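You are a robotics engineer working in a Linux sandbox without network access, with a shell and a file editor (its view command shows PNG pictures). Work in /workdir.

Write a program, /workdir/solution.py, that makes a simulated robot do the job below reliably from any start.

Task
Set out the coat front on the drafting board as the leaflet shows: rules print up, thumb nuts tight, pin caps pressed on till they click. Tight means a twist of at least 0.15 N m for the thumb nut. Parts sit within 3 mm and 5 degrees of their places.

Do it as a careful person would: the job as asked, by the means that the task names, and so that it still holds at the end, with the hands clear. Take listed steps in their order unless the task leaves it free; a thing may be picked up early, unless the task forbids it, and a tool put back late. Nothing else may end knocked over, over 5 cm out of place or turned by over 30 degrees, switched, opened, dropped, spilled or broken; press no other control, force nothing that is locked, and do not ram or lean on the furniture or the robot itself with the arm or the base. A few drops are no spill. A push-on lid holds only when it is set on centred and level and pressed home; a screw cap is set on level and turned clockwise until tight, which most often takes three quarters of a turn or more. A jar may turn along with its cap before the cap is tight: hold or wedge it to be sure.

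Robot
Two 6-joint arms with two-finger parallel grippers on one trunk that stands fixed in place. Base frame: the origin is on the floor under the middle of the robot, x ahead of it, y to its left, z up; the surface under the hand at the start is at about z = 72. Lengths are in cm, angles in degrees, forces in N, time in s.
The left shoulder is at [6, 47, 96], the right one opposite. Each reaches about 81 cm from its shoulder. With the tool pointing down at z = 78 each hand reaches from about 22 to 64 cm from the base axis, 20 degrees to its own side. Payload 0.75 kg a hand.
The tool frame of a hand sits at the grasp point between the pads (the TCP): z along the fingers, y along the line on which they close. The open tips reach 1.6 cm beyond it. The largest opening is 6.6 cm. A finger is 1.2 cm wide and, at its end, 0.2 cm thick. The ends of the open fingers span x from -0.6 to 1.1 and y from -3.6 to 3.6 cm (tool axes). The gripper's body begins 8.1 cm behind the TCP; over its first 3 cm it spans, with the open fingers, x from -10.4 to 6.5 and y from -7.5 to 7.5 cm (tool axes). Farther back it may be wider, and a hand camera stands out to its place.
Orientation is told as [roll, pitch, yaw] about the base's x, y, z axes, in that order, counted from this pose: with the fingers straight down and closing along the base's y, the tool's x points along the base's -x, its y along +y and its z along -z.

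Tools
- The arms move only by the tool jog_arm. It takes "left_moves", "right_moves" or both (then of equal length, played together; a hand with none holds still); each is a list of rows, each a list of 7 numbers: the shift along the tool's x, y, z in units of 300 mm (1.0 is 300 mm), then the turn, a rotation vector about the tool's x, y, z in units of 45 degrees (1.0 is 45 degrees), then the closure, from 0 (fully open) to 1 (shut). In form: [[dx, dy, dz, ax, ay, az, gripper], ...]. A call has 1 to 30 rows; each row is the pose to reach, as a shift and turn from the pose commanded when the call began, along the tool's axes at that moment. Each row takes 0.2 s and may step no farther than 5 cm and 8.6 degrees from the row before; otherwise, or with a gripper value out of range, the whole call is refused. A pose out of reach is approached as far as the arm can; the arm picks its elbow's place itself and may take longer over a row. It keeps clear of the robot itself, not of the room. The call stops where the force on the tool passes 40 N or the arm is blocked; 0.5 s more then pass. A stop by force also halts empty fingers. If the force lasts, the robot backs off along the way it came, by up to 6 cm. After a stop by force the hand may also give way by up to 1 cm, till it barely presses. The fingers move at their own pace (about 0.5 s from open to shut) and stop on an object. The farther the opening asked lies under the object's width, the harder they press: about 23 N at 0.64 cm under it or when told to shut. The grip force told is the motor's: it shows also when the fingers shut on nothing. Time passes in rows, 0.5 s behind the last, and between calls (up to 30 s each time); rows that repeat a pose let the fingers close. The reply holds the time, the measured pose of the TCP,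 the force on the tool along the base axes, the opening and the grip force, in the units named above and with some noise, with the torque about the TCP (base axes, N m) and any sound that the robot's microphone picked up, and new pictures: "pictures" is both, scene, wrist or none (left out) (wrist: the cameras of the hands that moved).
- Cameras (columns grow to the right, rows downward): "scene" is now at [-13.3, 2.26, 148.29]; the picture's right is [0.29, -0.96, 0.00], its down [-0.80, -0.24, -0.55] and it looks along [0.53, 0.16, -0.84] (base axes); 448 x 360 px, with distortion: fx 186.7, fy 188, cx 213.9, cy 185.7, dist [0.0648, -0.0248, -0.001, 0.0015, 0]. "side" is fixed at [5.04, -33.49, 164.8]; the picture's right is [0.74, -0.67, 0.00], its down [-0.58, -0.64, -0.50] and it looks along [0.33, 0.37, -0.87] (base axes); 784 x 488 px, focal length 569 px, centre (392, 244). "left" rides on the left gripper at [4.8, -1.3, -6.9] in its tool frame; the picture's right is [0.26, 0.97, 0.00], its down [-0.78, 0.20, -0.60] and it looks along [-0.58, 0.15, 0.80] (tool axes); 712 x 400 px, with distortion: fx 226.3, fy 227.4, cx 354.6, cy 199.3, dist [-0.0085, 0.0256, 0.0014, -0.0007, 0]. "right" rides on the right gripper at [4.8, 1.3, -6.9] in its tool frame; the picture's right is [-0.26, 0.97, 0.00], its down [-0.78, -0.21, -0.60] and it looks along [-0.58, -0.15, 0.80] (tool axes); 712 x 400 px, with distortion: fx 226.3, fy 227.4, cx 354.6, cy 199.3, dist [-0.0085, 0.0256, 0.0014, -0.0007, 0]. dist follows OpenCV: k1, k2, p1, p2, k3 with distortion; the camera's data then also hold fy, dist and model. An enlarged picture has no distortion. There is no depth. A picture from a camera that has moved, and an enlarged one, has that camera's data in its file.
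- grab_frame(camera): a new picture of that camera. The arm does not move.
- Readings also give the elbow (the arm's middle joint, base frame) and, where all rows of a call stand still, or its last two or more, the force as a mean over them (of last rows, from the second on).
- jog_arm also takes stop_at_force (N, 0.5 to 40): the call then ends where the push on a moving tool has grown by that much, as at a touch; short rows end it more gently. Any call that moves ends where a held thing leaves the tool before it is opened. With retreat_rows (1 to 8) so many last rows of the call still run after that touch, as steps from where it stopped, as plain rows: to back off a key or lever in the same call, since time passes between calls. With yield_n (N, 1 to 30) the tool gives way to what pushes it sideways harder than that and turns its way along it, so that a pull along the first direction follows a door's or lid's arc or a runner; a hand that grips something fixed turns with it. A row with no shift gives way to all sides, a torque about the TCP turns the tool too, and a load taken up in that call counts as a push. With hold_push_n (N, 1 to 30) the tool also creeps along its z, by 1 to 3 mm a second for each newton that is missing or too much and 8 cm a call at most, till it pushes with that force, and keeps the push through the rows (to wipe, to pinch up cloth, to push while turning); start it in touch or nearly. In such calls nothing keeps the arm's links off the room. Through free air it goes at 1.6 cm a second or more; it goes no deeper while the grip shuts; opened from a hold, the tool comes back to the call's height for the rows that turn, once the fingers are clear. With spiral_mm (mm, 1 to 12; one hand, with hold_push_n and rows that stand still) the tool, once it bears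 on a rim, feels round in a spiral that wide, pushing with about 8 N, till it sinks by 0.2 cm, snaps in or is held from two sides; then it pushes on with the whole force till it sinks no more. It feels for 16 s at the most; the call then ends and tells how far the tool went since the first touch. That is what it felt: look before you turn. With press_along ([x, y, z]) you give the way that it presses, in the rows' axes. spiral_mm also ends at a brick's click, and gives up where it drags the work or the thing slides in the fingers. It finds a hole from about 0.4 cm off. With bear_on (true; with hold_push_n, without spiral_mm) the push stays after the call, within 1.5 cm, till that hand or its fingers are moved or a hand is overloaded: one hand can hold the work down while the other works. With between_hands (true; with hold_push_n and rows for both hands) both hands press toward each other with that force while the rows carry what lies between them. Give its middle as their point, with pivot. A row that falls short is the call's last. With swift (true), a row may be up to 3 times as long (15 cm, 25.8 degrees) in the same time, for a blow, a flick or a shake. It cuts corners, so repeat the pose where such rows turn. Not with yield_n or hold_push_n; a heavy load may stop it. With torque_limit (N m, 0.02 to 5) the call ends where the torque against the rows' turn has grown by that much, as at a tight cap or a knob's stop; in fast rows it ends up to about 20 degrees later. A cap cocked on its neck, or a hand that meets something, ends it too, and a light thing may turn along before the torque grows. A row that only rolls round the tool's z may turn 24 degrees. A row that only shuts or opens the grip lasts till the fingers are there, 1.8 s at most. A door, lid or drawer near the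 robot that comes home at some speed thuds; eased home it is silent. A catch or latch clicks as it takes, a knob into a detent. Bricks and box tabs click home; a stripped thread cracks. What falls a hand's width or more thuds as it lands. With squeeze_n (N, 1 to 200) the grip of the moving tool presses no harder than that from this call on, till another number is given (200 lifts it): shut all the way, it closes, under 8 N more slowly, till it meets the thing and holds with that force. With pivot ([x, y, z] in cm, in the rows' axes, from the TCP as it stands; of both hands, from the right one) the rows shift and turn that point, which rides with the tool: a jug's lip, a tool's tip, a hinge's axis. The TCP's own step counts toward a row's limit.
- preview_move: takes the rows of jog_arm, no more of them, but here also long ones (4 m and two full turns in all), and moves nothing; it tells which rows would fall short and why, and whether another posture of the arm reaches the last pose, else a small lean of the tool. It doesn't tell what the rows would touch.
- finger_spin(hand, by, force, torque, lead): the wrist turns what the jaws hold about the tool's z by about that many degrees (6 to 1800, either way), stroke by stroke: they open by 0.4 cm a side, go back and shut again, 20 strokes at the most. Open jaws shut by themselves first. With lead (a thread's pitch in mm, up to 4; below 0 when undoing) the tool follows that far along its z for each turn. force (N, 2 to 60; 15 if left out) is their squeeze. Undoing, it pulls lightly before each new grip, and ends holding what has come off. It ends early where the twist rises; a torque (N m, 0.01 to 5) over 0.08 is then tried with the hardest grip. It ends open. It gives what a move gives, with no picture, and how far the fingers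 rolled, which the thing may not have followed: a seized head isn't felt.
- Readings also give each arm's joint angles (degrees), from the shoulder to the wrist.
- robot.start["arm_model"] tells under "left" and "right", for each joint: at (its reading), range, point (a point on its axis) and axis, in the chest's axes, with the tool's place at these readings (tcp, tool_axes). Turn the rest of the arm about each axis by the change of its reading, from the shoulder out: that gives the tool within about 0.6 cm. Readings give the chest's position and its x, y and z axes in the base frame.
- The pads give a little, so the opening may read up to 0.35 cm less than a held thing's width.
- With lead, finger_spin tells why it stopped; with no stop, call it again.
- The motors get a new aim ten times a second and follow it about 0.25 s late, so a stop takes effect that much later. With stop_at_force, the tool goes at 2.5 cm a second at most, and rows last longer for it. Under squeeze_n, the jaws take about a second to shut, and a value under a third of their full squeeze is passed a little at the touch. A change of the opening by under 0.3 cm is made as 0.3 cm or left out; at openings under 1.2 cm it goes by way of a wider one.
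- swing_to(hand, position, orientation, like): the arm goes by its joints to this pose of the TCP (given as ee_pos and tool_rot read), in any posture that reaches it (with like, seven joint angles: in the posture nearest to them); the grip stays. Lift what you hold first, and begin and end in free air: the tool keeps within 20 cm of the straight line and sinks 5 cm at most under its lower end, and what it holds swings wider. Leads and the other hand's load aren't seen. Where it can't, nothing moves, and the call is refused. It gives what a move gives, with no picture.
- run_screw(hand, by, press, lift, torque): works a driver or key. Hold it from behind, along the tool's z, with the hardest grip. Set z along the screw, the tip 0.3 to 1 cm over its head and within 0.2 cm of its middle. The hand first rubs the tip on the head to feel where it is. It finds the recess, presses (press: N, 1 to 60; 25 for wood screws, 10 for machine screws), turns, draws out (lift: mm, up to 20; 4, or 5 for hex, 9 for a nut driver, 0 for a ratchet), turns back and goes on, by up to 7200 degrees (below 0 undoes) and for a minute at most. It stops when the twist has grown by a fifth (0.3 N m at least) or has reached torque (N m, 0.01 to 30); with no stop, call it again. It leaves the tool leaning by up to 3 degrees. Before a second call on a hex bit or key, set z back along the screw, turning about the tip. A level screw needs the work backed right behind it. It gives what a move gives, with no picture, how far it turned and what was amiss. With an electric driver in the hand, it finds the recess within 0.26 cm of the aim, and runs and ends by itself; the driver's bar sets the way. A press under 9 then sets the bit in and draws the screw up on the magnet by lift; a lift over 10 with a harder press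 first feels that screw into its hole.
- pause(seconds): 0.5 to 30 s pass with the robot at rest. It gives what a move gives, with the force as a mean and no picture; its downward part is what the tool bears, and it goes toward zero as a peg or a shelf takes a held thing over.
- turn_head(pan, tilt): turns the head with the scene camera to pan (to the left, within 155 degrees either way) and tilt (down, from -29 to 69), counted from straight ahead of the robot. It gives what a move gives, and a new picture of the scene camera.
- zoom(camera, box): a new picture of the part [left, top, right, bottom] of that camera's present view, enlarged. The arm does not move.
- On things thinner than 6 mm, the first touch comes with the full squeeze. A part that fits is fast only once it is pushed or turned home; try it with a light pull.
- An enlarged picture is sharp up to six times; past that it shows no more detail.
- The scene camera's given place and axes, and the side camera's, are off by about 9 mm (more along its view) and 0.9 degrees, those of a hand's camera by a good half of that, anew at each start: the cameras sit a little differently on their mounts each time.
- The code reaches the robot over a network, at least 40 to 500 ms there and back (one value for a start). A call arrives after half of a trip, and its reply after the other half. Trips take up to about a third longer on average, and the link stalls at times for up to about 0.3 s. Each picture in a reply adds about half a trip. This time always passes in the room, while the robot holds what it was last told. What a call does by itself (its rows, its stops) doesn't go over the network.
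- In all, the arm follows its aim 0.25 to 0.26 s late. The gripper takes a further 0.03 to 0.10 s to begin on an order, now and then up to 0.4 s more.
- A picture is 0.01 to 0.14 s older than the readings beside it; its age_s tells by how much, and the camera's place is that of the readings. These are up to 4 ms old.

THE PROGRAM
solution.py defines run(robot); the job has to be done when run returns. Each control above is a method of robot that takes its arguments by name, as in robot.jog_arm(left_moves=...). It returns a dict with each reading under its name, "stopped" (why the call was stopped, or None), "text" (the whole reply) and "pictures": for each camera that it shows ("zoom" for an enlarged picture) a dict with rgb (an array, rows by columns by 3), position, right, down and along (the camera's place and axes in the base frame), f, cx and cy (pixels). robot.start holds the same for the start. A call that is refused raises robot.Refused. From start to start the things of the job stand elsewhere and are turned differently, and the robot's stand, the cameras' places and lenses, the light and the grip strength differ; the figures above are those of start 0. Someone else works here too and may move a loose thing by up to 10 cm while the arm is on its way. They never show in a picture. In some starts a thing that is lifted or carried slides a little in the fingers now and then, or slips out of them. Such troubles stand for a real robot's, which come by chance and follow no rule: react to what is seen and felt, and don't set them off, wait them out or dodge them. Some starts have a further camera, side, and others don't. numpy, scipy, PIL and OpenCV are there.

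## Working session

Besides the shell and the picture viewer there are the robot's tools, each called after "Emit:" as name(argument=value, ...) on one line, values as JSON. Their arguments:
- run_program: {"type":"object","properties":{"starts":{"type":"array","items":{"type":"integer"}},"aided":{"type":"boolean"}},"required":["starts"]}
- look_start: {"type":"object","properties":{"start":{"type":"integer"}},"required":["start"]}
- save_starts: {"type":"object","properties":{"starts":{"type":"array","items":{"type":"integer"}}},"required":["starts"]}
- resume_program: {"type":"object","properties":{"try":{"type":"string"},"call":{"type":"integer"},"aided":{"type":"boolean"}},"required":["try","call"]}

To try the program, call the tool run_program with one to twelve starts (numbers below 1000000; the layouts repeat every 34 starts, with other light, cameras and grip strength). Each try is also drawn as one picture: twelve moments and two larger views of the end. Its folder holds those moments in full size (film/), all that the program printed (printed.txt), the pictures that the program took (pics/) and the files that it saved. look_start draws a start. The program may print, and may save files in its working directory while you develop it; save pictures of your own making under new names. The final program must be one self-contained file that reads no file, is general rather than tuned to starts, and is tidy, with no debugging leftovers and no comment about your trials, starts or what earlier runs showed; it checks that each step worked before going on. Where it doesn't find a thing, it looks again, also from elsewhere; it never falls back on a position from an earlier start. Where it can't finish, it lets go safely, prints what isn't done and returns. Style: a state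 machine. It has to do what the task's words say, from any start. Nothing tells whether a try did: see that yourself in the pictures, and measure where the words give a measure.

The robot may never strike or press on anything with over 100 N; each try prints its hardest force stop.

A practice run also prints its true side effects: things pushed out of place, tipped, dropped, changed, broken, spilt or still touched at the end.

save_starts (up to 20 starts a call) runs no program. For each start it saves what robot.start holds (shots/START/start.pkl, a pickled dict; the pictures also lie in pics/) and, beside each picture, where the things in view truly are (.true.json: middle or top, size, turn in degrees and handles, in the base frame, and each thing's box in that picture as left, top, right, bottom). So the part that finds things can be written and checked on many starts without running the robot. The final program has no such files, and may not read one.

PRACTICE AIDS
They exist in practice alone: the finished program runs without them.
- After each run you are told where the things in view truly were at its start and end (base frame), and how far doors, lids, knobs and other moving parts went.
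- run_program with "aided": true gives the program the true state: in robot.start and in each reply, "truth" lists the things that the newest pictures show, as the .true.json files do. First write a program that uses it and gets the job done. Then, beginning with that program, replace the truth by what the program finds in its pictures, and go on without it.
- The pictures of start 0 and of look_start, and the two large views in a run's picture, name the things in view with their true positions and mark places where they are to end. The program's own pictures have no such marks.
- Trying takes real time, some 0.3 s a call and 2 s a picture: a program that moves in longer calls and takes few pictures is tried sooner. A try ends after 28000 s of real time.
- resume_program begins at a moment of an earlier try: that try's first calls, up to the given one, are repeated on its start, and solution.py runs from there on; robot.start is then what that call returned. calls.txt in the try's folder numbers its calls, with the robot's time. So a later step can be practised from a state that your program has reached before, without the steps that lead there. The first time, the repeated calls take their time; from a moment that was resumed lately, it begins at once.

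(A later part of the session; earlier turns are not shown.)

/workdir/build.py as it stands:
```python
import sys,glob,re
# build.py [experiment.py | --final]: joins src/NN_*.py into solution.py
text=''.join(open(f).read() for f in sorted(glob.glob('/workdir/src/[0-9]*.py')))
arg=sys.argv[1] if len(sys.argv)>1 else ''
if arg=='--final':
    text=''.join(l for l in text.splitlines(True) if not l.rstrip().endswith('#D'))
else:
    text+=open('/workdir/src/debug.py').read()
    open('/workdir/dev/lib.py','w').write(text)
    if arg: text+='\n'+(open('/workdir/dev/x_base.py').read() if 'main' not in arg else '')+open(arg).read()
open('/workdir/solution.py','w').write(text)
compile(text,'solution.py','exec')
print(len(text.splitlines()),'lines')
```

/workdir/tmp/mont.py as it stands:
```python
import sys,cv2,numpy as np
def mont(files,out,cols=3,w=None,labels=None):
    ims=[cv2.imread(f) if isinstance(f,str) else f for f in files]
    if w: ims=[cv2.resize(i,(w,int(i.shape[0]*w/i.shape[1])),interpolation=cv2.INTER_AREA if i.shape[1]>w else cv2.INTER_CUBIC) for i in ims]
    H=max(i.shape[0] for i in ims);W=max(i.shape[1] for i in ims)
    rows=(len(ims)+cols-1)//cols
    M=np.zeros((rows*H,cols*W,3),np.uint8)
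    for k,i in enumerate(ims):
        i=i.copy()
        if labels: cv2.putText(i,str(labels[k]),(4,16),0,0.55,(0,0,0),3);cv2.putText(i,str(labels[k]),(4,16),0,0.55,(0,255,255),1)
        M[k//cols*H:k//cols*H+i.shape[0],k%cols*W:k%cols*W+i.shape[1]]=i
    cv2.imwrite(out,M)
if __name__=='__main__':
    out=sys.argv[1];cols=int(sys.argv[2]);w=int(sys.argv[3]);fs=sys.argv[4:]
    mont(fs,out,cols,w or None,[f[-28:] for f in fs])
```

```bash
cd /workdir; sed -n 1,380p src/80_job.py
```

```text
# ----------------------------------------------------------------------------
# The two hands at work: getting about, finding parts, and fitting them
# ----------------------------------------------------------------------------

SURE = 0.68  # the quality of a fit from which on a part counts as found
TRAY_TOP = 74.5  # nothing on a tray but its parts stands higher
PITCH = 0.1 / (2 * np.pi)  # how far a nut sinks for each radian
TWIST = 0.18  # N m at which a nut counts as tight
RUB = 5.0  # N with which a rule is worked to and fro as it is pressed down


class Hands:
    """One arm works at a time, the other waits out of the way."""

    def __init__(self, robot, board):
        self.board = board
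        self.arms = [Arm(robot, name, board) for name in ('left', 'right')]
        self.arm = None
        self.random = np.random.default_rng(0)

    @property
    def clicked(self):
        return any(arm.clicked for arm in self.arms)

    def listen_anew(self):
        for arm in self.arms:
            arm.clicked = False

    def rest_pose(self, arm):
        return pose(tool_down(0), (30, 50 * arm.side, 100))

    def park(self):
        if self.arm:
            self.travel(self.arm, self.rest_pose(self.arm))
            self.arm.swing(self.arm.told)
        self.arm = None

    def travel(self, arm, goal, **options):
        """Takes a hand up, across and down to a pose, no higher than it has to go."""
        if arm is not self.arm:
            self.park()
            self.arm = arm
            arm.wait()
        terrain, points = Terrain(self.board, without=arm.load), [finger_points(arm.opening, PLAY), BODY]
        if arm.load:
            points.append(apply(inv(arm.hold), arm.load.shape.hull))
        path = np.array([arm.calibration.modelled(q) for q in [arm.q] + arm.route(arm.q, arm.calibration.joints(goal), 1.5)])
        level = (path[:, 2, 3] + 1.2 - terrain.gap(terrain.unknown, carry(path, np.vstack(points)))).max()
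        arm.move(*[raised(T, level - T[2, 3]) for T in (arm.tool, goal) if T[2, 3] < level - 0.3], goal, **options)

    def view_of(self, point, distance, lengthwise=None, slant=0.0):
        """A look at a point from about slant off the vertical, with the picture's long side along the heading
        lengthwise; None if it is out of reach. No two looks are quite alike."""
        yaw, tilt = grid(np.arange(0, 360, 15), np.arange(-30, 51, 10)).T * DEG
        R, whim = tool_down(yaw, tilt), self.random.uniform(0, 0.4, len(yaw))

        def candidates(arm):
            sight = R @ [-0.3, 0.08 * arm.side, 0.95]
            cost = whim + 4 * (np.arccos(-sight[:, 2]) - slant) ** 2 + (0 if lengthwise is None else 4 * np.cos(yaw - lengthwise) ** 2)
            T = poses(R, point - R @ arm.mount[:3, 3] - distance * sight)
            return T, cost + 0.15 * np.abs(arm.calibration.postures(T)[0][:, 5] - arm.q[5])

        arm, T = easiest(self.arms, Terrain(self.board), candidates, finger_points(FULL_OPENING), self.arm)
        if arm is None:
            return None
        if arm.closure and arm is self.arm:
            arm.move(raised(arm.tool, 2.5))
        arm.set_opening(FULL_OPENING)
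        self.travel(arm, T, dwell=1, pictures='wrist')
        return arm.look()

    def study(self, shape, T):
        """A look at a part from where its pose shows best."""
        if isinstance(shape, Plate):
            return self.view_of(shape.middle_of(T), 17.5, heading(T[:2, 0]))
        return self.view_of(shape.middle_of(T), 14, slant=25 * DEG)

    def examine(self, view, shape, fit):
        """A round part's fit made sure of in an enlarged picture."""
        middle = shape.middle_of(fit.T)
        close = self.arm.enlarge(view, middle, 2.4)
        best = shape.examine(close, fit.T, self.board.ground(middle))
        log(keep(close, 'examine', best), shape.name, 'examine %.2f -> %.2f' % (fit.merit, best.merit), middle, 'lean %.0f' % (np.arccos(np.clip(best.T[2, 2], -1, 1)) / DEG))  #D
        return best

    def scan(self, view, point, shapes):
        """Adds the parts that a view shows around a point to the known things."""
        ground = self.board.ground(point)
        for shape in shapes:
            for fit in shape.detect(view, np.r_[point[:2], ground + 0.7 * isinstance(shape, Plate)], 20):
                if fit.merit >= 0.4 and fit.in_sight >= 0.6:
                    self.consider(view, shape, fit)

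    def consider(self, view, shape, fit):
        """Takes a fit for a new thing, or for a better sight of a doubtful one, unless a known thing explains it."""
        things, middle = self.board.things, shape.middle_of(fit.T)
        near = [thing for thing in things if thing.covers(middle, 0.7)]
        doubtful = [thing for thing in near if thing.shape is shape and not thing.place and thing.quality < SURE]
        if any(thing.shape is shape or fit.merit < 0.8 for thing in near if thing not in doubtful):
            return
        if isinstance(shape, Round):
            fit = self.examine(view, shape, fit)
        askew = 0.3 < abs(fit.T[2, 2]) < 0.9 and not self.board.under(middle)
        quality = fit.merit * min(1.0, fit.in_sight + 0.15) * (0.8 if askew else 1.0)
        log('  scan', shape.name, '%.2f %.2f' % (fit.merit, fit.in_sight), shape.middle_of(fit.T))  #D
        if quality > max([0.55] + [thing.quality for thing in doubtful]):
            things[:] = [thing for thing in things if thing not in doubtful] + [Thing(shape, at_rest(shape, fit.T), quality)]
            if quality >= SURE:
                self.board.found_at.append(apply(fit.T, shape.hull))

    def refit(self, view, shape, T, prior, reaches=(8, 4, 2), either_way=False):
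        """The pose of a part near T; that of a round one from an enlarged picture, and if asked, either way up."""
        fit = shape.best_fit(view, T, prior, 8, reaches)
        if isinstance(shape, Round) and fit.merit > 0.15:
            view = self.arm.enlarge(view, shape.middle_of(fit.T), shape.height / 2 + 1.0 + 0.4 * either_way)
            moved = view.tool @ inv(self.arm.tool)
            fit = max(shape.fit(view, moved @ start, prior, reaches, moved @ T) for start, reaches in ((fit.T, (10, 5, 3, 2)), (T, (24, 12, 6, 3, 2))))
            if either_way:
                other = shape.flipped(fit.T)
                fit = max(fit, shape.fit(view, other, shape.doubt(other, 0.3, 0.3, 3), (10, 5, 3, 2)), key=shape.support)
            fit.T = inv(moved) @ fit.T
        log(keep(view, 'refit', fit), shape.name, 'refit %.2f %.2f' % (fit.merit, fit.in_sight), tw(twist_between(T, fit.T)))  #D
        return fit

    def bears_out(self, view, thing):
        """Whether a view shows the outline of a placed part where it belongs, or too little of it to tell."""
        shape = thing.shape
        fit = shape.best_fit(view.beneath(thing.place.things_above()), thing.T, shape.doubt(thing.T, 0.1, 0.25, 1), 3, (5, 3, 2))
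        outline = fit.agrees[fit.kinds == shape.OUTLINE]
        log('  bears out', shape.name, len(outline), '%.2f' % (outline.mean() if len(outline) else -1), tw(twist_between(thing.T, fit.T)))  #D
        return len(outline) < 30 or outline.mean() >= 0.5

    def check_hold(self):
        """Finds how the part sits in the fingers, between which it can only slide and swivel; False if it isn't seen."""
        arm, shape = self.arm, self.arm.load.shape
        view = arm.look()
        T = arm.held
        lever = twists_about(apply(view.tool, [PAD, 0, TIP - 0.3]), view.tool[:3, :3], T[:3, 3])
        spread = lever @ np.diag([0.3, 0.12, 0.25, 1.2 * DEG, 4 * DEG, 1.2 * DEG]) ** 2 @ lever.T
        if isinstance(shape, Round):
            spread[3:, 3:] += np.outer(T[:3, 2], T[:3, 2]) * (12 * DEG) ** 2
        fit = self.refit(view, shape, T, np.linalg.inv(spread))
        log('   board', view.board_fit.seen, view.board_fit.agreeing, tw(twist_between(self.board.T, view.board_fit.T)))  #D
        if fit.merit > 0.4:
            arm.hold = inv(fit.T) @ view.tool
        return fit.merit > 0.4

    def lower(self, target, heights, free_above):
        """Takes the held part down through heights above target, keeping it in line, until it is held up."""
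        arm, bias = self.arm, np.zeros(6)
        for height in heights:
            goal = raised(target, height)
            free = height > free_above
            for attempt in range(10 if free else 2):
                arm.move(nudged(goal, bias) @ arm.hold, pace=1.0, touching=not free)
                miss = apply(arm.held, arm.load.shape.holes) - apply(goal, arm.load.shape.holes)
                off, lag = np.linalg.norm(miss[:, :2], axis=1).max(), (arm.tool[2, 3] - (goal @ arm.hold)[2, 3])
                log('    z %.2f' % height, miss.mean(0) * 10, 'off %.2f' % (off * 10), arm.force, arm.reply.get('heard') or '')  #D
                if (off < 0.06 + 0.007 * attempt and abs(lag) < 0.15) if free else (off < 0.13 or lag > 0.3):
                    break
                if not free:
                    bias = np.clip(bias + 0.5 * twist_between(arm.held, goal) * [1, 1, 0, 0, 0, 1], -0.3, 0.3)
            if not free and lag > 0.42:
                break
        arm.move(raised(nudged(target, bias) @ arm.hold, arm.tool[2, 3] - (target @ arm.hold)[2, 3] - 0.1), pace=1.0, touching=True, pictures='wrist')

    def loosen(self):
        thing, self.arm.load = self.arm.load, None
        if not thing.place:
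            thing.T = self.arm.held
        self.arm.grip(thing.shape.width + PLAY)

    def withdraw(self):
        self.arm.move(raised(self.arm.tool, 2.5), pace=2.0, touching=True)

    def put_down(self, target):
        self.lower(target, [0.4, 0.1, -0.15], 0.3)
        self.loosen()
        self.withdraw()

    def reach_down(self, grasp):
        """Lowers the open fingers around a part by small steps; gives how far above grasp they have come to rest."""
        arm, tip = self.arm, apply(grasp, [PAD, 0, TIP])
        aim = 0.5 if self.board.under(tip) else max(0.5, TRAY_TOP - tip[2])
        arm.move(raised(grasp, aim), pace=1.5)
        arm.settle(raised(grasp, aim), 0.12, 1.0, 4)
        miss, bias = arm.tool[:3, 3] - grasp[:3, 3], np.zeros(3)
        for _ in range(int(aim / 0.3) + 5):
            aim = max(aim - 0.33, 0) if aim > 0 else aim - 0.12 * (miss[2] > 0.1)
            arm.move(shifted(raised(grasp, aim), bias), pace=1.0, touching=True)
            before, miss = miss[2], arm.tool[:3, 3] - grasp[:3, 3]
            bias = np.clip(bias - 0.4 * miss * [1, 1, 0], -0.2, 0.2)
            log('    r %.2f' % aim, miss * 10, arm.force)  #D
            if miss[2] - aim > 0.45 and before - miss[2] < 0.08:
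                break
            if aim <= 0 and miss[2] < 0.12 and np.linalg.norm(miss[:2]) < 0.16:
                break
        if miss[2] - aim > 0.25:
            arm.move(raised(arm.tool, 0.05), pace=1.0, touching=True)
        log('  down', tw(twist_between(grasp, arm.tool)), arm.force)  #D
        return arm.tool[2, 3] - grasp[2, 3]

    def take(self, thing, grasp):
        """Shuts the fingers, which stand around a thing at the pose grasp; False if they don't find it."""
        arm = self.arm
        arm.grip(0)
        log('  shut', tw(twist_between(grasp, arm.tool)), arm.force, arm.opening, arm.reply[arm.name + '_grasp_force'])  #D
        if abs(arm.opening - thing.shape.width + 0.15) < 0.3:
            arm.load, arm.hold = thing, inv(thing.T) @ grasp
        else:
            arm.grip(thing.shape.width + PLAY)
        return arm.load is not None

    def draw_board(self, way):
        """Draws the board over the table by short steps, easing its weight a little, and finds it anew."""
        board, length = self.board, np.linalg.norm(way)
        arm, grasp = pin_grip(self.arms, board, way)
        if arm is None:
            return
        arm.set_opening(PIN_WIDTH + PLAY)
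        self.travel(arm, raised(board.T @ grasp, 3.5), dwell=1, pictures='wrist')
        arm.look()
        log('slide', arm.name, way, grasp[:3, 3], 'tilt', lean(grasp))  #D
        grasp = board.T @ grasp
        arm.settle(raised(grasp, 1.6), 0.15, 1.0, 3)
        if self.reach_down(grasp) < 0.4:
            board.adrift, moved = True, np.zeros(3)
            try:
                arm.grip(0)
                log('  slide grip', arm.opening, arm.force)  #D
                for pull in np.arange(0.5, length + 3, 0.4):
                    arm.move(shifted(grasp, pull * way / length + 0.6 * UP), pace=1.0, touching=True)
                    moved = (arm.tool[:3, 3] - grasp[:3, 3]) * [1, 1, 0]
                    log('  slid %.1f' % pull, arm.tool[:3, 3] - grasp[:3, 3], arm.opening, arm.force)  #D
                    if np.linalg.norm(moved) > length:
                        break
                arm.move(arm.tool, pace=1.0, touching=True)
            finally:
                board.move_to(shifted(board.T, moved))
                arm.grip(PIN_WIDTH + PLAY)
        self.withdraw()
        self.view_of(board.T[:3, 3], 20)

    def turn_about(self, axis, hold, start, end, **options):
        """Swings the hand about the z of axis from one angle to another, sinking as a nut's thread does."""
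        angles = np.linspace(start, end, int(abs(end - start) / (7.3 * DEG)) + 2)[1:]
        self.arm.follow([self.arm.calibration.joints(axis @ flat(0, 0, angle * PITCH, angle) @ hold) for angle in angles], **options)

    def stroke(self, nut, hold, sweep):
        """Turns the held nut clockwise and lets go of it. Gives the angle turned, and what speaks for a tight nut:
        1 if it has withstood the twist, and half of that if it has thrown the fingers off."""
        arm, refusal = self.arm, 0.0
        try:
            self.turn_about(nut, hold, 0, -sweep, touching=True, torque_limit=TWIST)
        except Resistance:
            refusal = 1.0
        except Slip:
            refusal = 0.5
        arm.load = None
        angle = -wrap(heading((inv(nut) @ arm.tool @ inv(hold))[:2, 0]) + sweep / 2) + sweep / 2
        log('  stroke %.0f of %.0f' % (angle / DEG, sweep / DEG), refusal, (inv(nut) @ arm.tool @ inv(hold))[:3, 3] * 10, arm.force, arm.reply[arm.name + '_ft_torque'], arm.opening, arm.reply.get('heard') or '')  #D
        if arm.opening < NUT.width - 1.0:
            self.withdraw()
        arm.grip(NUT.width + PLAY)
        return angle, refusal

    def approach(self, move, height):
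        """Brings the open fingers over a nut that is so high on its stud."""
        move.arm.set_opening(NUT.width + PLAY)
        self.travel(move.arm, raised(self.board.T @ move.target, height + 2) @ move.hold, dwell=1, pictures='wrist')
        move.arm.look()
        move.arm.settle(raised(self.board.T @ move.target, height + 2) @ move.hold, 0.15, 1.0, 2)

    def screw(self, nut, down_to):
        """Turns a nut on its stud stroke by stroke, watching it sink, till it is down to a height or goes no farther.
        Gives its height then, and whether it goes no farther."""
        place, (arm, _, hold, target, _, sweep) = nut.place, nut.place.move
        height = lowest = nut.T[2, 3] - place.T[2, 3]
        unseen, due, idle, refusals, stuck, in_line = 0, 300 * DEG, 0, 0, False, arm.load is nut
        while True:
            if not in_line:
                self.approach(place.move, height)
            nut.T = T = raised(self.board.T @ target, height)
            if not arm.load:
                arm.settle(T @ hold, 0.12, 1.0, 3)
                if not self.take(nut, T @ hold):
                    break
            reach = 50 * DEG if refusals else max(height, 0) / PITCH + 60 * DEG
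            angle, refusal = self.stroke(raised(T, -0.15 * (height > 0.5)), hold, min(sweep, reach))
            refusals, unseen = refusals + refusal, unseen + angle
            nut.T, height = T @ flat(0, 0, -angle * PITCH, -angle), max(height - angle * PITCH, 0)
            if refusal or unseen > due or height <= down_to:
                fit = self.refit(arm.look(), NUT, nut.T, NUT.doubt(nut.T, 0.15, 0.3, 1.5))
                if fit.merit > 0.5:
                    height = fit.T[2, 3] - place.T[2, 3]
                lowest, idle, refusals = (height, 0, refusals * bool(refusal)) if height < lowest - 0.03 else (lowest, idle + unseen, refusals)
                unseen, due = 0, np.clip((height - max(down_to, 0)) / PITCH, 120 * DEG, (300 if idle else 900) * DEG)
                log('  sunk to %.2f mm, idle %.0f, merit %.2f' % (height * 10, idle / DEG, fit.merit), refusals)  #D
            stuck = refusals >= 1.5 or idle > 3 * np.pi
            if stuck or height <= down_to:
                break
            in_line = np.linalg.norm((inv(T) @ arm.tool @ inv(hold))[:3, 3]) < 0.6
            if in_line:
                self.turn_about(raised(self.board.T @ target, height + angle * PITCH), hold, -angle, 0)
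        nut.T = raised(self.board.T @ target, height)
        self.withdraw()
        arm.swing(arm.told)
        return height, stuck

    def press(self, thing, points, forces, down_to):
        """Presses with the shut fingers on the handiest of some points of a part, with forces that add up, till a cap clicks
        or the fingers are down to a height, which it gives. A rule that hangs on its pins is rubbed as well."""
        k, yaw, tilt = grid(np.arange(len(points)), np.arange(0, 360, 10) * DEG, np.arange(-30, 56, 5) * DEG).T
        R, whim = tool_down(yaw, tilt), self.random.uniform(0, 0.2, len(yaw))
        corners = np.c_[PAD + FINGER[-1, 1] * np.clip(tilt / (8 * DEG), -1, 1), 0 * tilt, TIP + 0 * tilt]
        T = poses(R, points[k.astype(int)] - np.einsum('nij,nj->ni', R, corners))
        arm, T = easiest(self.arms, Terrain(self.board, without=thing), lambda arm: (T, whim + 0.3 * k), finger_points(0),
                         self.arm, shoulder_limit=67.5)
        if arm is None:
            return -np.inf
        arm.set_opening(0)
        self.travel(arm, raised(T, 1.0), dwell=1, pictures='wrist')
        arm.look()
        arm.settle(raised(T, 0.4), 0.1, 1.0)
        arm.move(raised(T, -0.1), pace=1.0, touching=True)
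        resting = arm.command
        log('  press', arm.name, 'tilt', lean(T), tw(twist_between(T, arm.tool)), arm.force)  #D
        for step, newtons in enumerate(forces):
            if arm.lowest < down_to or (thing.shape is CAP and self.clicked) or (step and np.linalg.norm(arm.force) > 35):
                break
            arm.push_down(apply(T, [PAD, 0, TIP]), newtons)
            log('   push', newtons, tw(twist_between(T, arm.tool)), arm.force, arm.clicked)  #D
            if isinstance(thing.shape, Plate) and step and arm.lowest > down_to:
                arm.rub(apply(T, [PAD, 0, TIP]), RUB)
                log('   rubbed', tw(twist_between(T, arm.tool)), arm.force)  #D
        height = arm.lowest
        arm.play([(arm.command + resting) / 2, resting])
        arm.move(raised(arm.tool, 2.0), pace=1.5, touching=True)
        return height


# ----------------------------------------------------------------------------
# The job as a state machine: each state does one step, checks it, and names the next state
# ----------------------------------------------------------------------------

State = Enum('State', 'PREPARE CHOOSE SEARCH DRAW_CLOSER LOCATE PLAN PICK CARRY SET_DOWN INSERT CHECK RUN_DOWN TIGHTEN '
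                      'PRESS INSPECT UNCOVER RECOVER FINISH REPORT END')
FULL_STRETCH = 72.0  # up to here from a shoulder a hand can still work among the parts on the board
DRAW = 3.9  # how far the board is drawn closer if it stands beyond that
SEATED = 0.12  # a rule that is felt to lie no higher than this is down on its pins
PATIENCE = 16  # setbacks at one place before giving up


class Job:
    def __init__(self, robot):
        self.robot, self.things = robot, []
        self.board = Board(self.things)
        self.hands = Hands(robot, self.board)
        self.places, self.detours, self.place, self.thing, self.move = [], [], None, None, None
        self.misses, self.lost_at, self.seen_at, self.origins, self.inspected = [], None, None, {}, set()
        self.setbacks, self.mishaps_in_a_row = Counter(), 0
        self.home, self.draws = None, 0
        self.state = State.PREPARE

    @property
    def arm(self):
        return self.hands.arm

    def run(self):
        while self.state is not State.END:
            trace_state(self)  #D
            try:
                self.state, self.mishaps_in_a_row = getattr(self, self.state.name.lower())(), 0
            except Exception:
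                log('!! MISHAP', traceback.format_exc().splitlines()[-1]); isinstance(sys.exc_info()[1], Mishap) or log('!! CRASH', traceback.format_exc())  #D
                self.mishaps_in_a_row += 1
                if self.state is not State.FINISH:
                    self.state = self.setback(State.RECOVER)
```

```bash
cd /workdir; sed -n 381,760p src/80_job.py; cat dev/t_main.py
```

```text
                elif self.mishaps_in_a_row > 3:
                    self.state = State.REPORT

    def setback(self, state):
        """Counts a setback and goes on with state, unless there have been too many."""
        log('!! SETBACK in', self.state.name, self.place and self.place.shape.name, '->', state.name)  #D
        self.setbacks[self.place] += 1
        return state if self.setbacks[self.place] < PATIENCE else State.FINISH

    def prepare(self):
        """Finds the board, and calibrates both arms against it."""
        for arm in self.hands.arms:
            arm.swing(self.hands.rest_pose(arm))
        if self.board.T is None and not find_board(self.robot, self.board):
            return State.FINISH
        for arm in self.hands.arms:
            calibrated = calibrate(arm)
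            arm.move(raised(arm.tool, 8), self.hands.rest_pose(arm))
            if not calibrated:
                return self.setback(State.PREPARE)
        self.places, self.home = leaflet(self.board, self.hands.arms), self.board.T[:3, 3]
        self.place = self.places[0]
        self.draws = 5 * any(stretch(self.hands.arms, place) > FULL_STRETCH for place in self.places)
        return State.SEARCH

    def loose(self, shape):
        return [thing for thing in self.things if thing.shape is shape and not thing.place]

    def missing(self):
        lacking = Counter(place.shape for place in self.places)
        lacking.subtract(thing.shape for thing in self.things if thing.quality >= SURE)
        return [shape for shape, count in lacking.items() if count > 0]

    def lookouts(self):
        """Points to look at, from how far, and along which heading: first where a part was lost, then all over."""
        x, y = self.board.T[:2, 3]
        first = [(x, y + step, 23, 0.0) for step in (25, 37, -25, -37, -49, 48)]
        closer = [(x + dx, y + dy, 19, None) for dx, dy in grid([-13, 0, 13], np.arange(-54, 55, 12))]
        if self.lost_at is None:
            return first + sorted(closer, key=lambda spot: abs(spot[1] - y + 36))
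        around = [(*self.lost_at[:2], 20, lengthwise) for lengthwise in (0.0, np.pi / 2)]
        return around + sorted(first + closer, key=lambda spot: np.linalg.norm(self.lost_at[:2] - spot[:2]))

    def search(self):
        """Looks over the table till every part is found."""
        for x, y, distance, lengthwise in self.lookouts():
            if not self.missing():
                break
            point = np.array([x, y, BOARD_Z])
            view = self.hands.view_of(point, distance, lengthwise)
            if view:
                log(keep(view, 'search'), 'search', point, [shape.name for shape in self.missing()])  #D
                self.hands.scan(view, point, self.missing())
        self.lost_at, missing = None, self.missing()
        self.forget(lambda thing: thing.quality < SURE and thing.shape not in missing)
        if self.loose(self.place.shape):
            return State.CHOOSE
        self.setbacks[self.place] += PATIENCE // 2
        return self.setback(State.SEARCH)

    def forget(self, is_doubtful):
        self.things[:] = [thing for thing in self.things if thing.place or not is_doubtful(thing)]

    def lose(self, thing):
        self.things.remove(thing)
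        self.lost_at = thing.middle

    def draw_closer(self):
        """Draws a board that stands too far off a little way toward the robot."""
        board = self.board.T
        axis, left = board[:3, np.abs(board[0, :2]).argmax()], DRAW - np.linalg.norm(board[:3, 3] - self.home)
        self.draws = (self.draws - 1) * (left > 0.5)
        if not self.draws:
            return State.CHOOSE
        self.hands.draw_board(-np.sign(axis[0]) * axis * left)
        return State.DRAW_CLOSER

    def choose(self):
        """Picks the next place and a part for it. All nuts are run down before any is tightened."""
        waiting = [place for place in self.detours + self.places if not place.done and not place.given_up]
        finished = {NUT, CAP, PEG} - {place.shape for place in waiting} - self.inspected
        if self.draws:
            return State.DRAW_CLOSER
        if finished:
            self.inspected |= finished
            return State.INSPECT
        if not waiting:
            return State.FINISH
        place = min((place for place in waiting if place.shape is waiting[0].shape), key=lambda place: place.settled and place.shape is NUT)
        if place is not self.place:
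            self.place, self.misses = place, []
            self.hands.listen_anew()
        self.thing = next((thing for thing in self.things if thing.place is place), None)
        if self.thing:
            return State.CHECK
        if place.blocker():
            return State.UNCOVER
        if not self.loose(place.shape) or (self.lost_at is not None and self.missing()):
            return State.SEARCH

        def reluctance(thing):
            stands_high = thing.middle[2] > BOARD_Z + 0.6
            return np.linalg.norm(thing.middle - place.T[:3, 3]) + 50 * (thing.quality < SURE) - 25 * stands_high

        self.thing, self.lost_at = min(self.loose(place.shape), key=reluctance), None
        return State.LOCATE if isinstance(place.shape, Plate) or self.thing.quality < 0.85 or place.move else State.PLAN

    def locate(self):
        """Takes a close look at the part, which may be at its place after all."""
        thing, shape = self.thing, self.thing.shape
        view = self.hands.study(shape, thing.T)
        if not view:
            return State.PLAN
        fit = shape.best_fit(view, thing.T, shape.doubt(thing.T, 0.5, 0.7, 3), 8, (10, 5, 3, 2))
        if isinstance(shape, Round):
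            fit = self.hands.examine(view, shape, fit)
        elif shape.straight:
            fit = shape.slid(view, fit)
        log(keep(view, 'locate', fit), shape.name, 'locate %.2f %.2f' % (fit.merit, fit.in_sight), fit.T[:3, 3], tw(twist_between(thing.T, fit.T)))  #D
        if fit.merit < 0.55:
            self.lose(thing)
            self.hands.scan(view, thing.middle, [shape])
            return self.setback(State.CHOOSE)
        thing.T, thing.quality = at_rest(shape, fit.T), 1.0
        if self.place.move and self.place.gap(fit.T) < self.place.highest:
            thing.place = self.place
            return self.fastening()
        return State.PLAN

    def plan(self):
        """Decides on the part's next move."""
        self.move = first_move(self.hands.arms, self.board, self.thing, self.place, self.misses)
        if self.move: log('plan', self.move.arm.name, 'final' if self.move.final else 'transfer', self.move.target[:3, 3], 'tilts', [lean(T @ self.move.hold) for T in (self.move.source, self.move.target)], 'hold', self.move.hold[:3, 3], 'sweep', round(self.move.sweep / DEG), np.array(first_move.note))  #D
        if not self.move:
            self.forget(lambda other: other is not self.thing and other.quality < 0.85 and self.thing.covers(other.middle, 5))
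            self.setbacks[self.place] += PATIENCE // 4
            return self.setback(State.LOCATE)
        return State.PICK

    def pick(self):
        """Looks at the part once more from just above it, and takes it."""
        thing, shape, (arm, source, hold, *_) = self.thing, self.thing.shape, self.move
        grasp = source @ hold
        back = UP - grasp[:3, 2]
        arm.set_opening(shape.width + PLAY + 0.6)
        self.hands.travel(arm, shifted(grasp, 3.2 * back / np.linalg.norm(back)), dwell=1, pictures='wrist')
        prior = shape.doubt(thing.T, 0.35, 0.25, 2 if abs(thing.T[2, 2]) > 0.99 else 5)
        fit = self.hands.refit(arm.look(), shape, thing.T, prior, (12, 6, 3, 2), either_way=True)
        if fit.merit < 0.45:
            return self.missed(grasp, State.LOCATE)
        thing.T, marks = at_rest(shape, fit.T), np.vstack([shape.middle, shape.holes])
        if np.linalg.norm(apply(thing.T, marks) - apply(source, marks), axis=1).max() > 0.8:
            return self.setback(State.PLAN)
        source = spun(thing.T, source) if isinstance(shape, Round) else thing.T
        grasp, self.move = source @ hold, self.move._replace(source=source)
        self.origins.setdefault(shape, source)
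        arm.set_opening(shape.width + PLAY)
        short = self.hands.reach_down(grasp)
        taken = short < shape.leeway + 0.06 * min(len(self.misses), 4) and self.hands.take(thing, raised(grasp, short))
        self.hands.withdraw()
        return State.CARRY if taken else self.missed(grasp, State.LOCATE)

    def missed(self, grasp, state):
        self.misses.append(grasp)
        return self.setback(state)

    def target(self):
        """Where the held part is to go; a round one is turned so that the hand comes there as planned."""
        T = self.board.T @ self.move.target
        return spun(T, T @ self.move.hold @ inv(self.arm.hold)) if isinstance(self.thing.shape, Round) else T

    def turn_back(self):
        """Makes the place where the held part came from its target."""
        self.move = self.move._replace(target=inv(self.board.T) @ self.move.source, final=False)

    def carry(self):
        """Brings the part over its target, and sees how it sits in the fingers."""
        self.move = self.move._replace(final=self.move.final and self.place in self.places)
        height = self.place.entry + 1.0 if self.move.final else 1.5
        self.hands.travel(self.arm, raised(self.target(), height) @ self.arm.hold, dwell=1, pictures='wrist')
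        seen = self.hands.check_hold()
        if not self.move.final:
            return State.SET_DOWN
        if seen:
            return State.INSERT
        self.turn_back()
        return self.missed(self.move.source @ self.move.hold, State.CARRY)

    def set_down(self):
        """Puts the part down where it can be taken with another hold."""
        target = self.target()
        self.hands.put_down(target)
        self.thing.T = target
        if self.place in self.detours and self.place.gap(target) < 0.5:
            self.place.done = True
            return State.CHOOSE
        if self.misses and isinstance(self.thing.shape, Plate):
            return self.setback(State.INSPECT)
        return self.setback(State.LOCATE if self.misses or abs(target[2, 2]) < 0.9 else State.PLAN)

    def insert(self):
        """Lowers the part onto its pins or into its hole, and lets go of it when it is seen to be there.
        Where the camera judges a rule worst, along its length, the aim is varied as long as no pin is caught."""
        arm, place, shape = self.arm, self.place, self.thing.shape
        away = -np.r_[arm.tool[:2, 0], 0] / np.linalg.norm(arm.tool[:2, 0])
        shifts = [0, 0, 0.35, -0.35, 0.65, 0] if isinstance(shape, Plate) else [0] * 6
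        for attempt in range(6):
            arm.settle(raised(self.target(), place.entry + 0.35) @ arm.hold, 0.15, 0.7, 2)
            arm.wait(pictures='wrist')
            self.hands.check_hold()
            heights = np.r_[place.entry + 0.2, np.arange(place.entry - 0.1, -0.4, -0.3)]
            self.hands.lower(shifted(self.target(), shifts[0] * away), heights, place.entry + 0.1)
            seen = self.hands.check_hold()
            miss = apply(arm.held, shape.holes) - apply(self.target(), shape.holes)
            off, heights = np.linalg.norm(miss[:, :2], axis=1).max(), miss[:, 2]
            log('  INSERT', shape.name, attempt, seen, 'shift', shifts[0], 'off %.2f height %.2f of %.2f' % (off, heights.max(), place.caught), miss[:, 2])  #D
            if ((seen or attempt) and off < place.margin and heights.max() < place.caught) or (shape is CAP and self.hands.clicked):
                return self.let_go()
            arm.move(raised(arm.tool, max(0.3, place.entry + 0.6 - heights.min())), pace=1.0, touching=True)
            if attempt and heights.max() > place.entry + 1.2:
                break
            shifts = shifts[int(heights.min() > place.caught):]
        self.turn_back()
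        return self.missed(self.move.source @ self.move.hold, State.CARRY)

    def let_go(self):
        """The part has reached its place; a nut stays in the fingers to be screwed on."""
        thing = self.thing
        self.place.receive(thing, self.move)
        if thing.shape is NUT:
            thing.T = self.arm.held
            return State.RUN_DOWN
        thing.T = self.board.T @ self.move.target
        self.hands.loosen()
        self.hands.withdraw()
        return {CAP: State.PRESS, PEG: State.CHECK}.get(thing.shape, State.INSPECT)

    def fastening(self):
        """The state that follows when the part is at its place."""
        place = self.place
        if place.shape is NUT:
            return State.TIGHTEN if place.settled else State.RUN_DOWN
        place.done = place.settled = place.shape is not CAP
        return State.CHOOSE if place.done else State.PRESS

    def check(self):
        """Looks whether the part, which the hand has left, is at its place; a rule that may hang is pressed down."""
        place, thing, shape = self.place, self.thing, self.thing.shape
        threaded = shape is NUT and thing.T[2, 3] < place.T[2, 3] + 0.5
        view = None if threaded else self.hands.study(shape, thing.T)
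        if not view:
            return self.fastening()
        if isinstance(shape, Plate) and place.settled:
            return self.fastening() if self.hands.bears_out(view, thing) else self.displaced()
        fit = self.hands.refit(view, shape, thing.T, shape.doubt(thing.T, 0.15, 0.3, 1.5), either_way=True)
        gap, self.seen_at = place.gap(fit.T) if fit.merit > (0.35 if isinstance(shape, Plate) else 0.5) else np.inf, fit.T
        log('CHECK', shape.name, '%.2f' % fit.merit, ((apply(fit.T, shape.holes) - apply(thing.T, shape.holes)) * 10).ravel())  #D
        if isinstance(shape, Plate) and gap < np.inf and place.presses < 5:
            if gap > 0.2:
                highest = max(apply(inv(self.board.T) @ fit.T, shape.holes), key=lambda hole: hole[2])
                place.may_hang_on.append(min(PINS, key=lambda pin: np.linalg.norm(highest[:2] - pin)))
            if place.may_hang_on:
                return State.PRESS
        return self.fastening() if gap < place.highest or (place.settled and shape is NUT) else self.displaced()

    def displaced(self):
        """The part isn't at its place, and counts as loose again."""
        self.thing.place = None
        return self.setback(State.CHOOSE if self.place.blocker() else State.LOCATE)

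    def inspect(self):
        """Looks over the whole board. Rules and pegs that don't show where they were put are to be checked again."""
        view = self.hands.view_of(self.board.T[:3, 3], 21, heading(self.board.T[:2, 0]))
        if view: log(keep(view, 'inspect'), 'inspect')  #D
        for thing in self.things:
            if thing.place and thing.place.done and thing.shape is PEG:
                thing.place.done = thing is self.thing
            elif thing.place and thing.place.done and isinstance(thing.shape, Plate) and view:
                thing.place.done = self.hands.bears_out(view, thing)
        return State.CHOOSE

    def uncover(self):
        """Sends a rule that lies over the place back to where it was found. What is screwed or clicked on has to stay."""
        blocker = self.place.blocker()
        if isinstance(blocker.shape, Plate):
            origin = inv(self.board.T) @ self.origins[blocker.shape]
            self.detours.append(Place(self.board, blocker.shape, *origin[:3, 3], heading(origin[:2, 0])))
            blocker.place.done, blocker.place = False, None
        else:
            self.place.given_up = True
        return self.setback(State.CHOOSE)

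    def run_down(self):
        """Screws the nut on till it nearly touches the rule."""
        height, stuck = self.hands.screw(self.thing, 0.15)
        if height > 0.15 and not stuck:
            return self.setback(State.CHECK)
        if height > 0.5:
            self.thing.place, self.move = None, self.place.move._replace(source=self.thing.T)
            return self.setback(State.PICK)
        self.place.settled = True
        return State.CHOOSE

    def tighten(self):
        """Turns the nut on till it withstands the twist."""
        height, stuck = self.hands.screw(self.thing, -np.inf)
        self.place.done = stuck and height < 0.35
        return State.CHOOSE if self.place.done else self.setback(State.TIGHTEN)

    def press(self):
        """Presses a cap on till it clicks, or a rule down beside a pin, and feels whether it is down."""
        place, thing, shape = self.place, self.thing, self.thing.shape
        top = place.T[2, 3] + shape.height
        if shape is CAP:
            if not self.hands.clicked:
                self.hands.press(thing, apply(place.T, [UP * (CAP.height + 0.1)]), (10, 6, 4, 4, 3, 3, 3, 3, 3, 3), top - 0.8)
            place.done = self.hands.clicked
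            return State.CHOOSE if place.done else self.setback(State.CHECK)
        place.presses += 1
        pin, points = place.may_hang_on[-1], apply(self.seen_at, np.c_[shape.spine, np.full(len(shape.spine), shape.height)])
        apart = np.linalg.norm(points - apply(self.board.T, np.r_[pin, 0]), axis=1)
        gap = self.hands.press(thing, points[np.argsort(apart)[:4]], (4, 4, 2), top + SEATED) - top
        log('  TOUCH', shape.name, pin, '%.2f' % gap)  #D
        if gap < SEATED:
            place.may_hang_on = [other for other in place.may_hang_on if other != pin]
        return State.CHECK

    def recover(self):
        """After a mishap: lets go of a part that is stuck or gone, backs off, and takes up the work again."""
        arm, thing = self.arm, self.thing
        if not self.places:
            return State.PREPARE
        if self.move:
            self.misses.append(self.move.source @ self.move.hold)
        if arm.load and (thing.place or self.mishaps_in_a_row > 1 or arm.opening < thing.shape.width - 1.0
                         or np.linalg.norm(arm.held[:3, 3] - self.move.source[:3, 3]) < 1.5):
            self.hands.loosen()
            if not thing.place:
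                self.lose(thing)
        arm.move(raised(arm.tool, 4), pace=2.0, touching=True)
        arm.swing(arm.told)
        return State.CARRY if arm.load else State.INSPECT

    def finish(self):
        """Puts back what is still in the hand, and takes the hands clear."""
        arm = self.arm
        if arm and arm.load and not self.thing.place and self.mishaps_in_a_row < 2:
            self.turn_back()
            self.hands.travel(arm, raised(self.target(), 1.5) @ arm.hold)
            self.hands.put_down(self.target())
        if arm and arm.load:
            self.hands.loosen()
        self.hands.park()
        return State.REPORT

    def report(self):
        undone = Counter(place.shape.name for place in self.places if not place.done)
        if not self.places:
            print('Nothing is done: the drafting board could not be made out.')
        elif undone:
            print('Not done:', ', '.join(f'{count} x {name}' for name, count in undone.items()))
        else:
            print('The coat front is set out.')
        return State.END


def run(robot):
    return debug_run(robot)  #D
    Job(robot).run()

# experiment: forced recoveries
_START = int(os.getcwd().split('start')[-1])
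_bears = Hands.bears_out
_FAKE = {58: (TOP_RULE, ARMHOLE), 62: (WAIST_RULE, LAPEL)}.get(_START)
_LEFT = [2, 1]
def _fake_bears(self, view, thing):
    ok = _bears(self, view, thing)
    if _FAKE and thing.shape is _FAKE[0] and _LEFT[0] and any(t.shape is _FAKE[1] and t.place for t in self.board.things):
        _LEFT[0] -= 1
        log('FAKE doubt')
        return False
    return ok
Hands.bears_out = _fake_bears
_locate = Job.locate
def _fake_locate(self):
    if _FAKE and self.thing.shape is _FAKE[0] and self.place.move and _LEFT[1]:
        _LEFT[1] = 0; self.place.move = None
        log('FAKE repick')
    return _locate(self)
Job.locate = _fake_locate
_plan = Job.plan
_STAGE = [0]
def _fake_plan(self):
    if self.thing.shape is not PEG or _START not in (60, 62, 64) or _STAGE[0] > 1:
        return _plan(self)
    lying = abs(self.thing.T[2, 2]) < 0.3 and self.board.under(self.thing.middle)
    if lying:
        _STAGE[0] = 2
        costs = PEG.hold_costs
        PEG.hold_costs = np.where(costs >= 12, costs, 60)
        try: state = _plan(self)
        finally: PEG.hold_costs = costs
        log('FAKE shallow')
        return state
    fake = Place(self.board, PEG, 0, 0, 0)
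    fake.on_board = pose(rot(2, np.pi / 2) @ rot(1, np.pi / 2), (-2.2, -2.5 if _START != 62 else 0.5, 0.8))
    self.move = first_move(self.hands.arms, self.board, self.thing, fake, self.misses)
    log('FAKE lay down', self.move and self.move.final)
    if not self.move:
        _STAGE[0] = 2
        return _plan(self)
    self.move = self.move._replace(final=False)
    return State.PICK
Job.plan = _fake_plan
```

```bash
cd /workdir; python3 build.py; cp -r src src_047; cat lg; cat tmp/v2.py; ./lg 047_start64 "." 60 | cut -c1-200; ls runs/047_start64/v | tail -20; ls runs/047_start64/film; cat tmp/picfit.py | head -30; cat tmp/pl4.py
```

```text
2330 lines
#!/bin/bash
# lg RUN PATTERN [tail]
grep -E "$2" runs/$1/out.txt | cut -c1-175 | tail -n ${3:-60}
import sys,glob,os
os.environ['OFFLINE']='1'
sys.path[:0]=['dev','tmp']
from lib import *
from mont import mont
fs=[f for p in sys.argv[3:] for f in sorted(glob.glob(p))]
mont([drawn(load(f)) for f in fs],'tmp/m1.png',int(sys.argv[1]),int(sys.argv[2]) or None,[f[5:8]+f[14:].replace('/v/',' ')[:-4] for f in fs])
    z 2.50 [ 0.24 -0.01 -0.16] off 0.63 [ 6.2 -5.1 -2.9] 
    z 2.20 [-0.08  0.64 -0.62] off 0.65 [0.1 0.9 3.8] 
    z 1.90 [ 0.19 -0.2  -0.13] off 0.43 [-8.2  6.   3.5] 
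    z 1.60 [ 0.27 -0.74 -0.23] off 0.86 [ 1.  -0.6  2.8] 
    z 1.30 [ 0.29  0.09 -0.7 ] off 0.97 [-7.3  4.3  3.6] 
    z 1.00 [ 0.24 -0.18 -0.12] off 0.79 [ 2.2 -1.1  3.5] 
    z 0.70 [-0.21  0.44  0.2 ] off 0.83 [ 1.5 -1.5  3.6] 
    z 0.40 [-0.2  -0.02 -0.28] off 0.75 [-6.5  5.9  2.7] 
    z 0.10 [ 0.02 -1.08  0.46] off 1.09 [-7.5  3.6  3.3] 
    z -0.20 [ 0.59 -0.87  2.29] off 1.14 [ 0.5 -2.6  9.1] 
39 long rule refit 0.97 0.67 [ 0.19 -0.09 -0.43 -0.11 -0.12 -0.12]
   board 88 81 [ 0.3   0.11 -0.06  0.08  0.15  0.06]
  INSERT long rule 0 True shift 0 off 0.14 height 0.08 of 1.35 [-0.07 -0.04  0.02  0.08]
== INSPECT call 140 t 308.4
40 inspect
  bears out long rule 100 0.99 [-0.88 -0.96  1.74 -0.23 -0.01 -0.15]
== checkpoint call 142 t 313.7 CHOOSE 1 long rule
== CHECK call 142 t 313.7
41 long rule refit 0.97 1.00 [ 0.4  -0.74 -0.42  0.06 -0.   -0.02]
CHECK long rule 0.97 [ 0.45 -0.74 -0.29  0.43 -0.74 -0.34  0.4  -0.74 -0.44  0.36 -0.74 -0.55]
== checkpoint call 143 t 315.4 CHOOSE 2 long rule
== LOCATE call 143 t 315.4
42 top rule locate 0.98 1.00 [46.02 45.61 73.51] [ 0.01 -0.42 -0.89 -0.01  0.04  0.02]
== checkpoint call 144 t 320.8 PLAN 2 top rule
plan left final [13.5  0.   0.5] tilts [0, 0] hold [-2.72  0.    1.55] sweep 0 [0.34 0.21 0.14 0.  ]
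== PICK call 144 t 320.8
43 top rule refit 0.98 1.00 [-0.01  0.7   0.37 -0.03  0.14  0.08]
    r 0.67 [0.15 0.26 7.6 ] [-7.6  0.5  3.7]
    r 0.34 [-0.11  0.41  3.34] [-7.3  1.   3.2]
    r 0.01 [-1.2  -0.09 -0.17] [1.8 1.2 3.3]
    r 0.00 [-1.45 -0.15 -0.38] [-7.5 -1.   4.3]
  down [-1.45 -0.15 -0.38 -0.07  0.22 -0.24] [-7.5 -1.   4.3]
  shut [-0.9   0.7   0.44  0.14  0.24 -0.03] [-8.   0.   3.6] 1.89 25.8
== CARRY call 152 t 332.0
!! MISHAP <run_path>.Slip: stopped in row 7 (left hand): the held thing left the tool; the commanded pose is now the measured one
!! SETBACK in CARRY top rule -> RECOVER
== RECOVER call 153 t 334.4
== INSPECT call 156 t 337.7
44 inspect
  bears out long rule 101 0.99 [-0.86 -1.03  1.57 -0.24 -0.01 -0.22]
  bears out long rule 158 1.00 [-0.57  0.98 -5.31  0.81  0.02 -0.18]
== checkpoint call 158 t 341.1 CHOOSE 2 top rule
== checkpoint call 158 t 341.1 SEARCH 2 top rule
45 search [46.11 34.87 74.  ] ['top rule']
  scan top rule 0.98 1.00 [45.16 40.01 72.24]
== checkpoint call 159 t 346.3 CHOOSE 2 top rule
== LOCATE call 159 t 346.3
46 top rule locate 0.98 0.96 [45.12 39.99 71.97] [-0.3  -0.13 -0.25 -0.    0.01  0.07]
== checkpoint call 160 t 348.8 PLAN 2 top rule
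!! SETBACK in PLAN top rule -> LOCATE
== LOCATE call 160 t 348.8
47 top rule locate 0.98 1.00 [45.12 40.   71.98] [-0.02  0.06  0.18  0.   -0.02  0.01]
== checkpoint call 161 t 352.6 PLAN 2 top rule
!! SETBACK in PLAN top rule -> LOCATE
== LOCATE call 161 t 352.6
48 top rule locate 0.98 1.00 [45.13 40.   71.99] [ 0.08  0.01  0.03 -0.    0.   -0.02]
== checkpoint call 162 t 355.6 PLAN 2 top rule
!! SETBACK in PLAN top rule -> LOCATE
== FINISH call 162 t 355.6
== REPORT call 164 t 362.8
0029_refit.pkl
0030_refit.pkl
0031_refit.pkl
0032_inspect.pkl
0033_refit.pkl
0034_locate.pkl
0035_locate.pkl
0036_refit.pkl
0037_refit.pkl
0038_refit.pkl
0039_refit.pkl
0040_inspect.pkl
0041_refit.pkl
0042_locate.pkl
0043_refit.pkl
0044_inspect.pkl
0045_search.pkl
0046_locate.pkl
0047_locate.pkl
0048_locate.pkl
00_0s.png
01_18s.png
02_44s.png
03_63s.png
04_88s.png
05_108s.png
06_140s.png
07_180s.png
08_214s.png
09_252s.png
10_314s.png
11_363s.png
import sys,glob,os,json
os.environ['OFFLINE']='1'
sys.path[:0]=['dev','tmp']
from lib import *
def job_at(run, call):
    fs=sorted(glob.glob(f'runs/{run}/ck/0*.pkl')); f=[f for f in fs if int(f[-9:-4])<=call][-1]
    return unpickle(f)
def pic_view(run, f, job):
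    d=json.load(open(f[:-4]+'.json')); d['rgb']=cv2.imread(f)[...,::-1]
    v=View(d); arm=[a for a in job.hands.arms if a.name in f][0]
    told=v.told@inv(arm.mount); v.q=inverse(arm.shoulder,told)[0]; v.mount=arm.mount; v.opening=3.0
    arm.load=None; arm.place_view(v); return v
if __name__=='__main__':
    run=sys.argv[1]
    for f in sorted(glob.glob(f'runs/{run}/pics/*_left.png')+glob.glob(f'runs/{run}/pics/*_right.png'), key=lambda f:int(os.path.basename(f).split('_')[0])):
        n=int(os.path.basename(f).split('_')[0])
        if not int(sys.argv[2])<=n<=int(sys.argv[3]): continue
        job=job_at(run,n); v=pic_view(run,f,job)
        b=fit_edges(v,job.board,job.board.T,stiffness(.5,1),(6,3,2)); v.camera=job.board.T@inv(b.T)@v.camera; v.tool=job.board.T@inv(b.T)@v.tool
        th=[t for t in job.things if t.shape.name==sys.argv[4] and t.place][0]
        fit=th.shape.fit(v,th.T,th.shape.doubt(th.T,.05,.3,3),(6,3,2))
        if fit.in_sight>.5: print(n,os.path.basename(f),b.agreeing,'%.2f %.2f'%(fit.merit,fit.in_sight),(apply(fit.T,th.shape.holes)-apply(th.T,th.shape.holes))[:,2]*10, apply(inv(job.board.T)@th.T,th.shape.holes)[:,1])
import sys,time; sys.path[:0]=['tmp']
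from picfit import *
job=job_at(sys.argv[1],int(sys.argv[2])); th=job.thing
t=time.time(); m=first_move(job.hands.arms,job.board,th,job.place,[])
print(time.time()-t, th.middle, m and (m.arm.name,m.final,m.target[:3,3],[lean(T@m.hold) for T in (m.source,job.board.T@m.target)],apply(m.source@m.hold,[PAD,0,TIP]),first_move.note))
```

```bash
cd /workdir; python3 tmp/v2.py 2 712 runs/047_start64/v/004[5-6]* runs/042_start52/v/006[6-9]*; grep -n "true\|Start\|start" runs/047_start64/*.txt | head -5; ls runs/047_start64
```

```text
calls.txt
ck
film
film.png
moves.pkl
out.txt
pics
printed.txt
solution.py
text.txt
v
```

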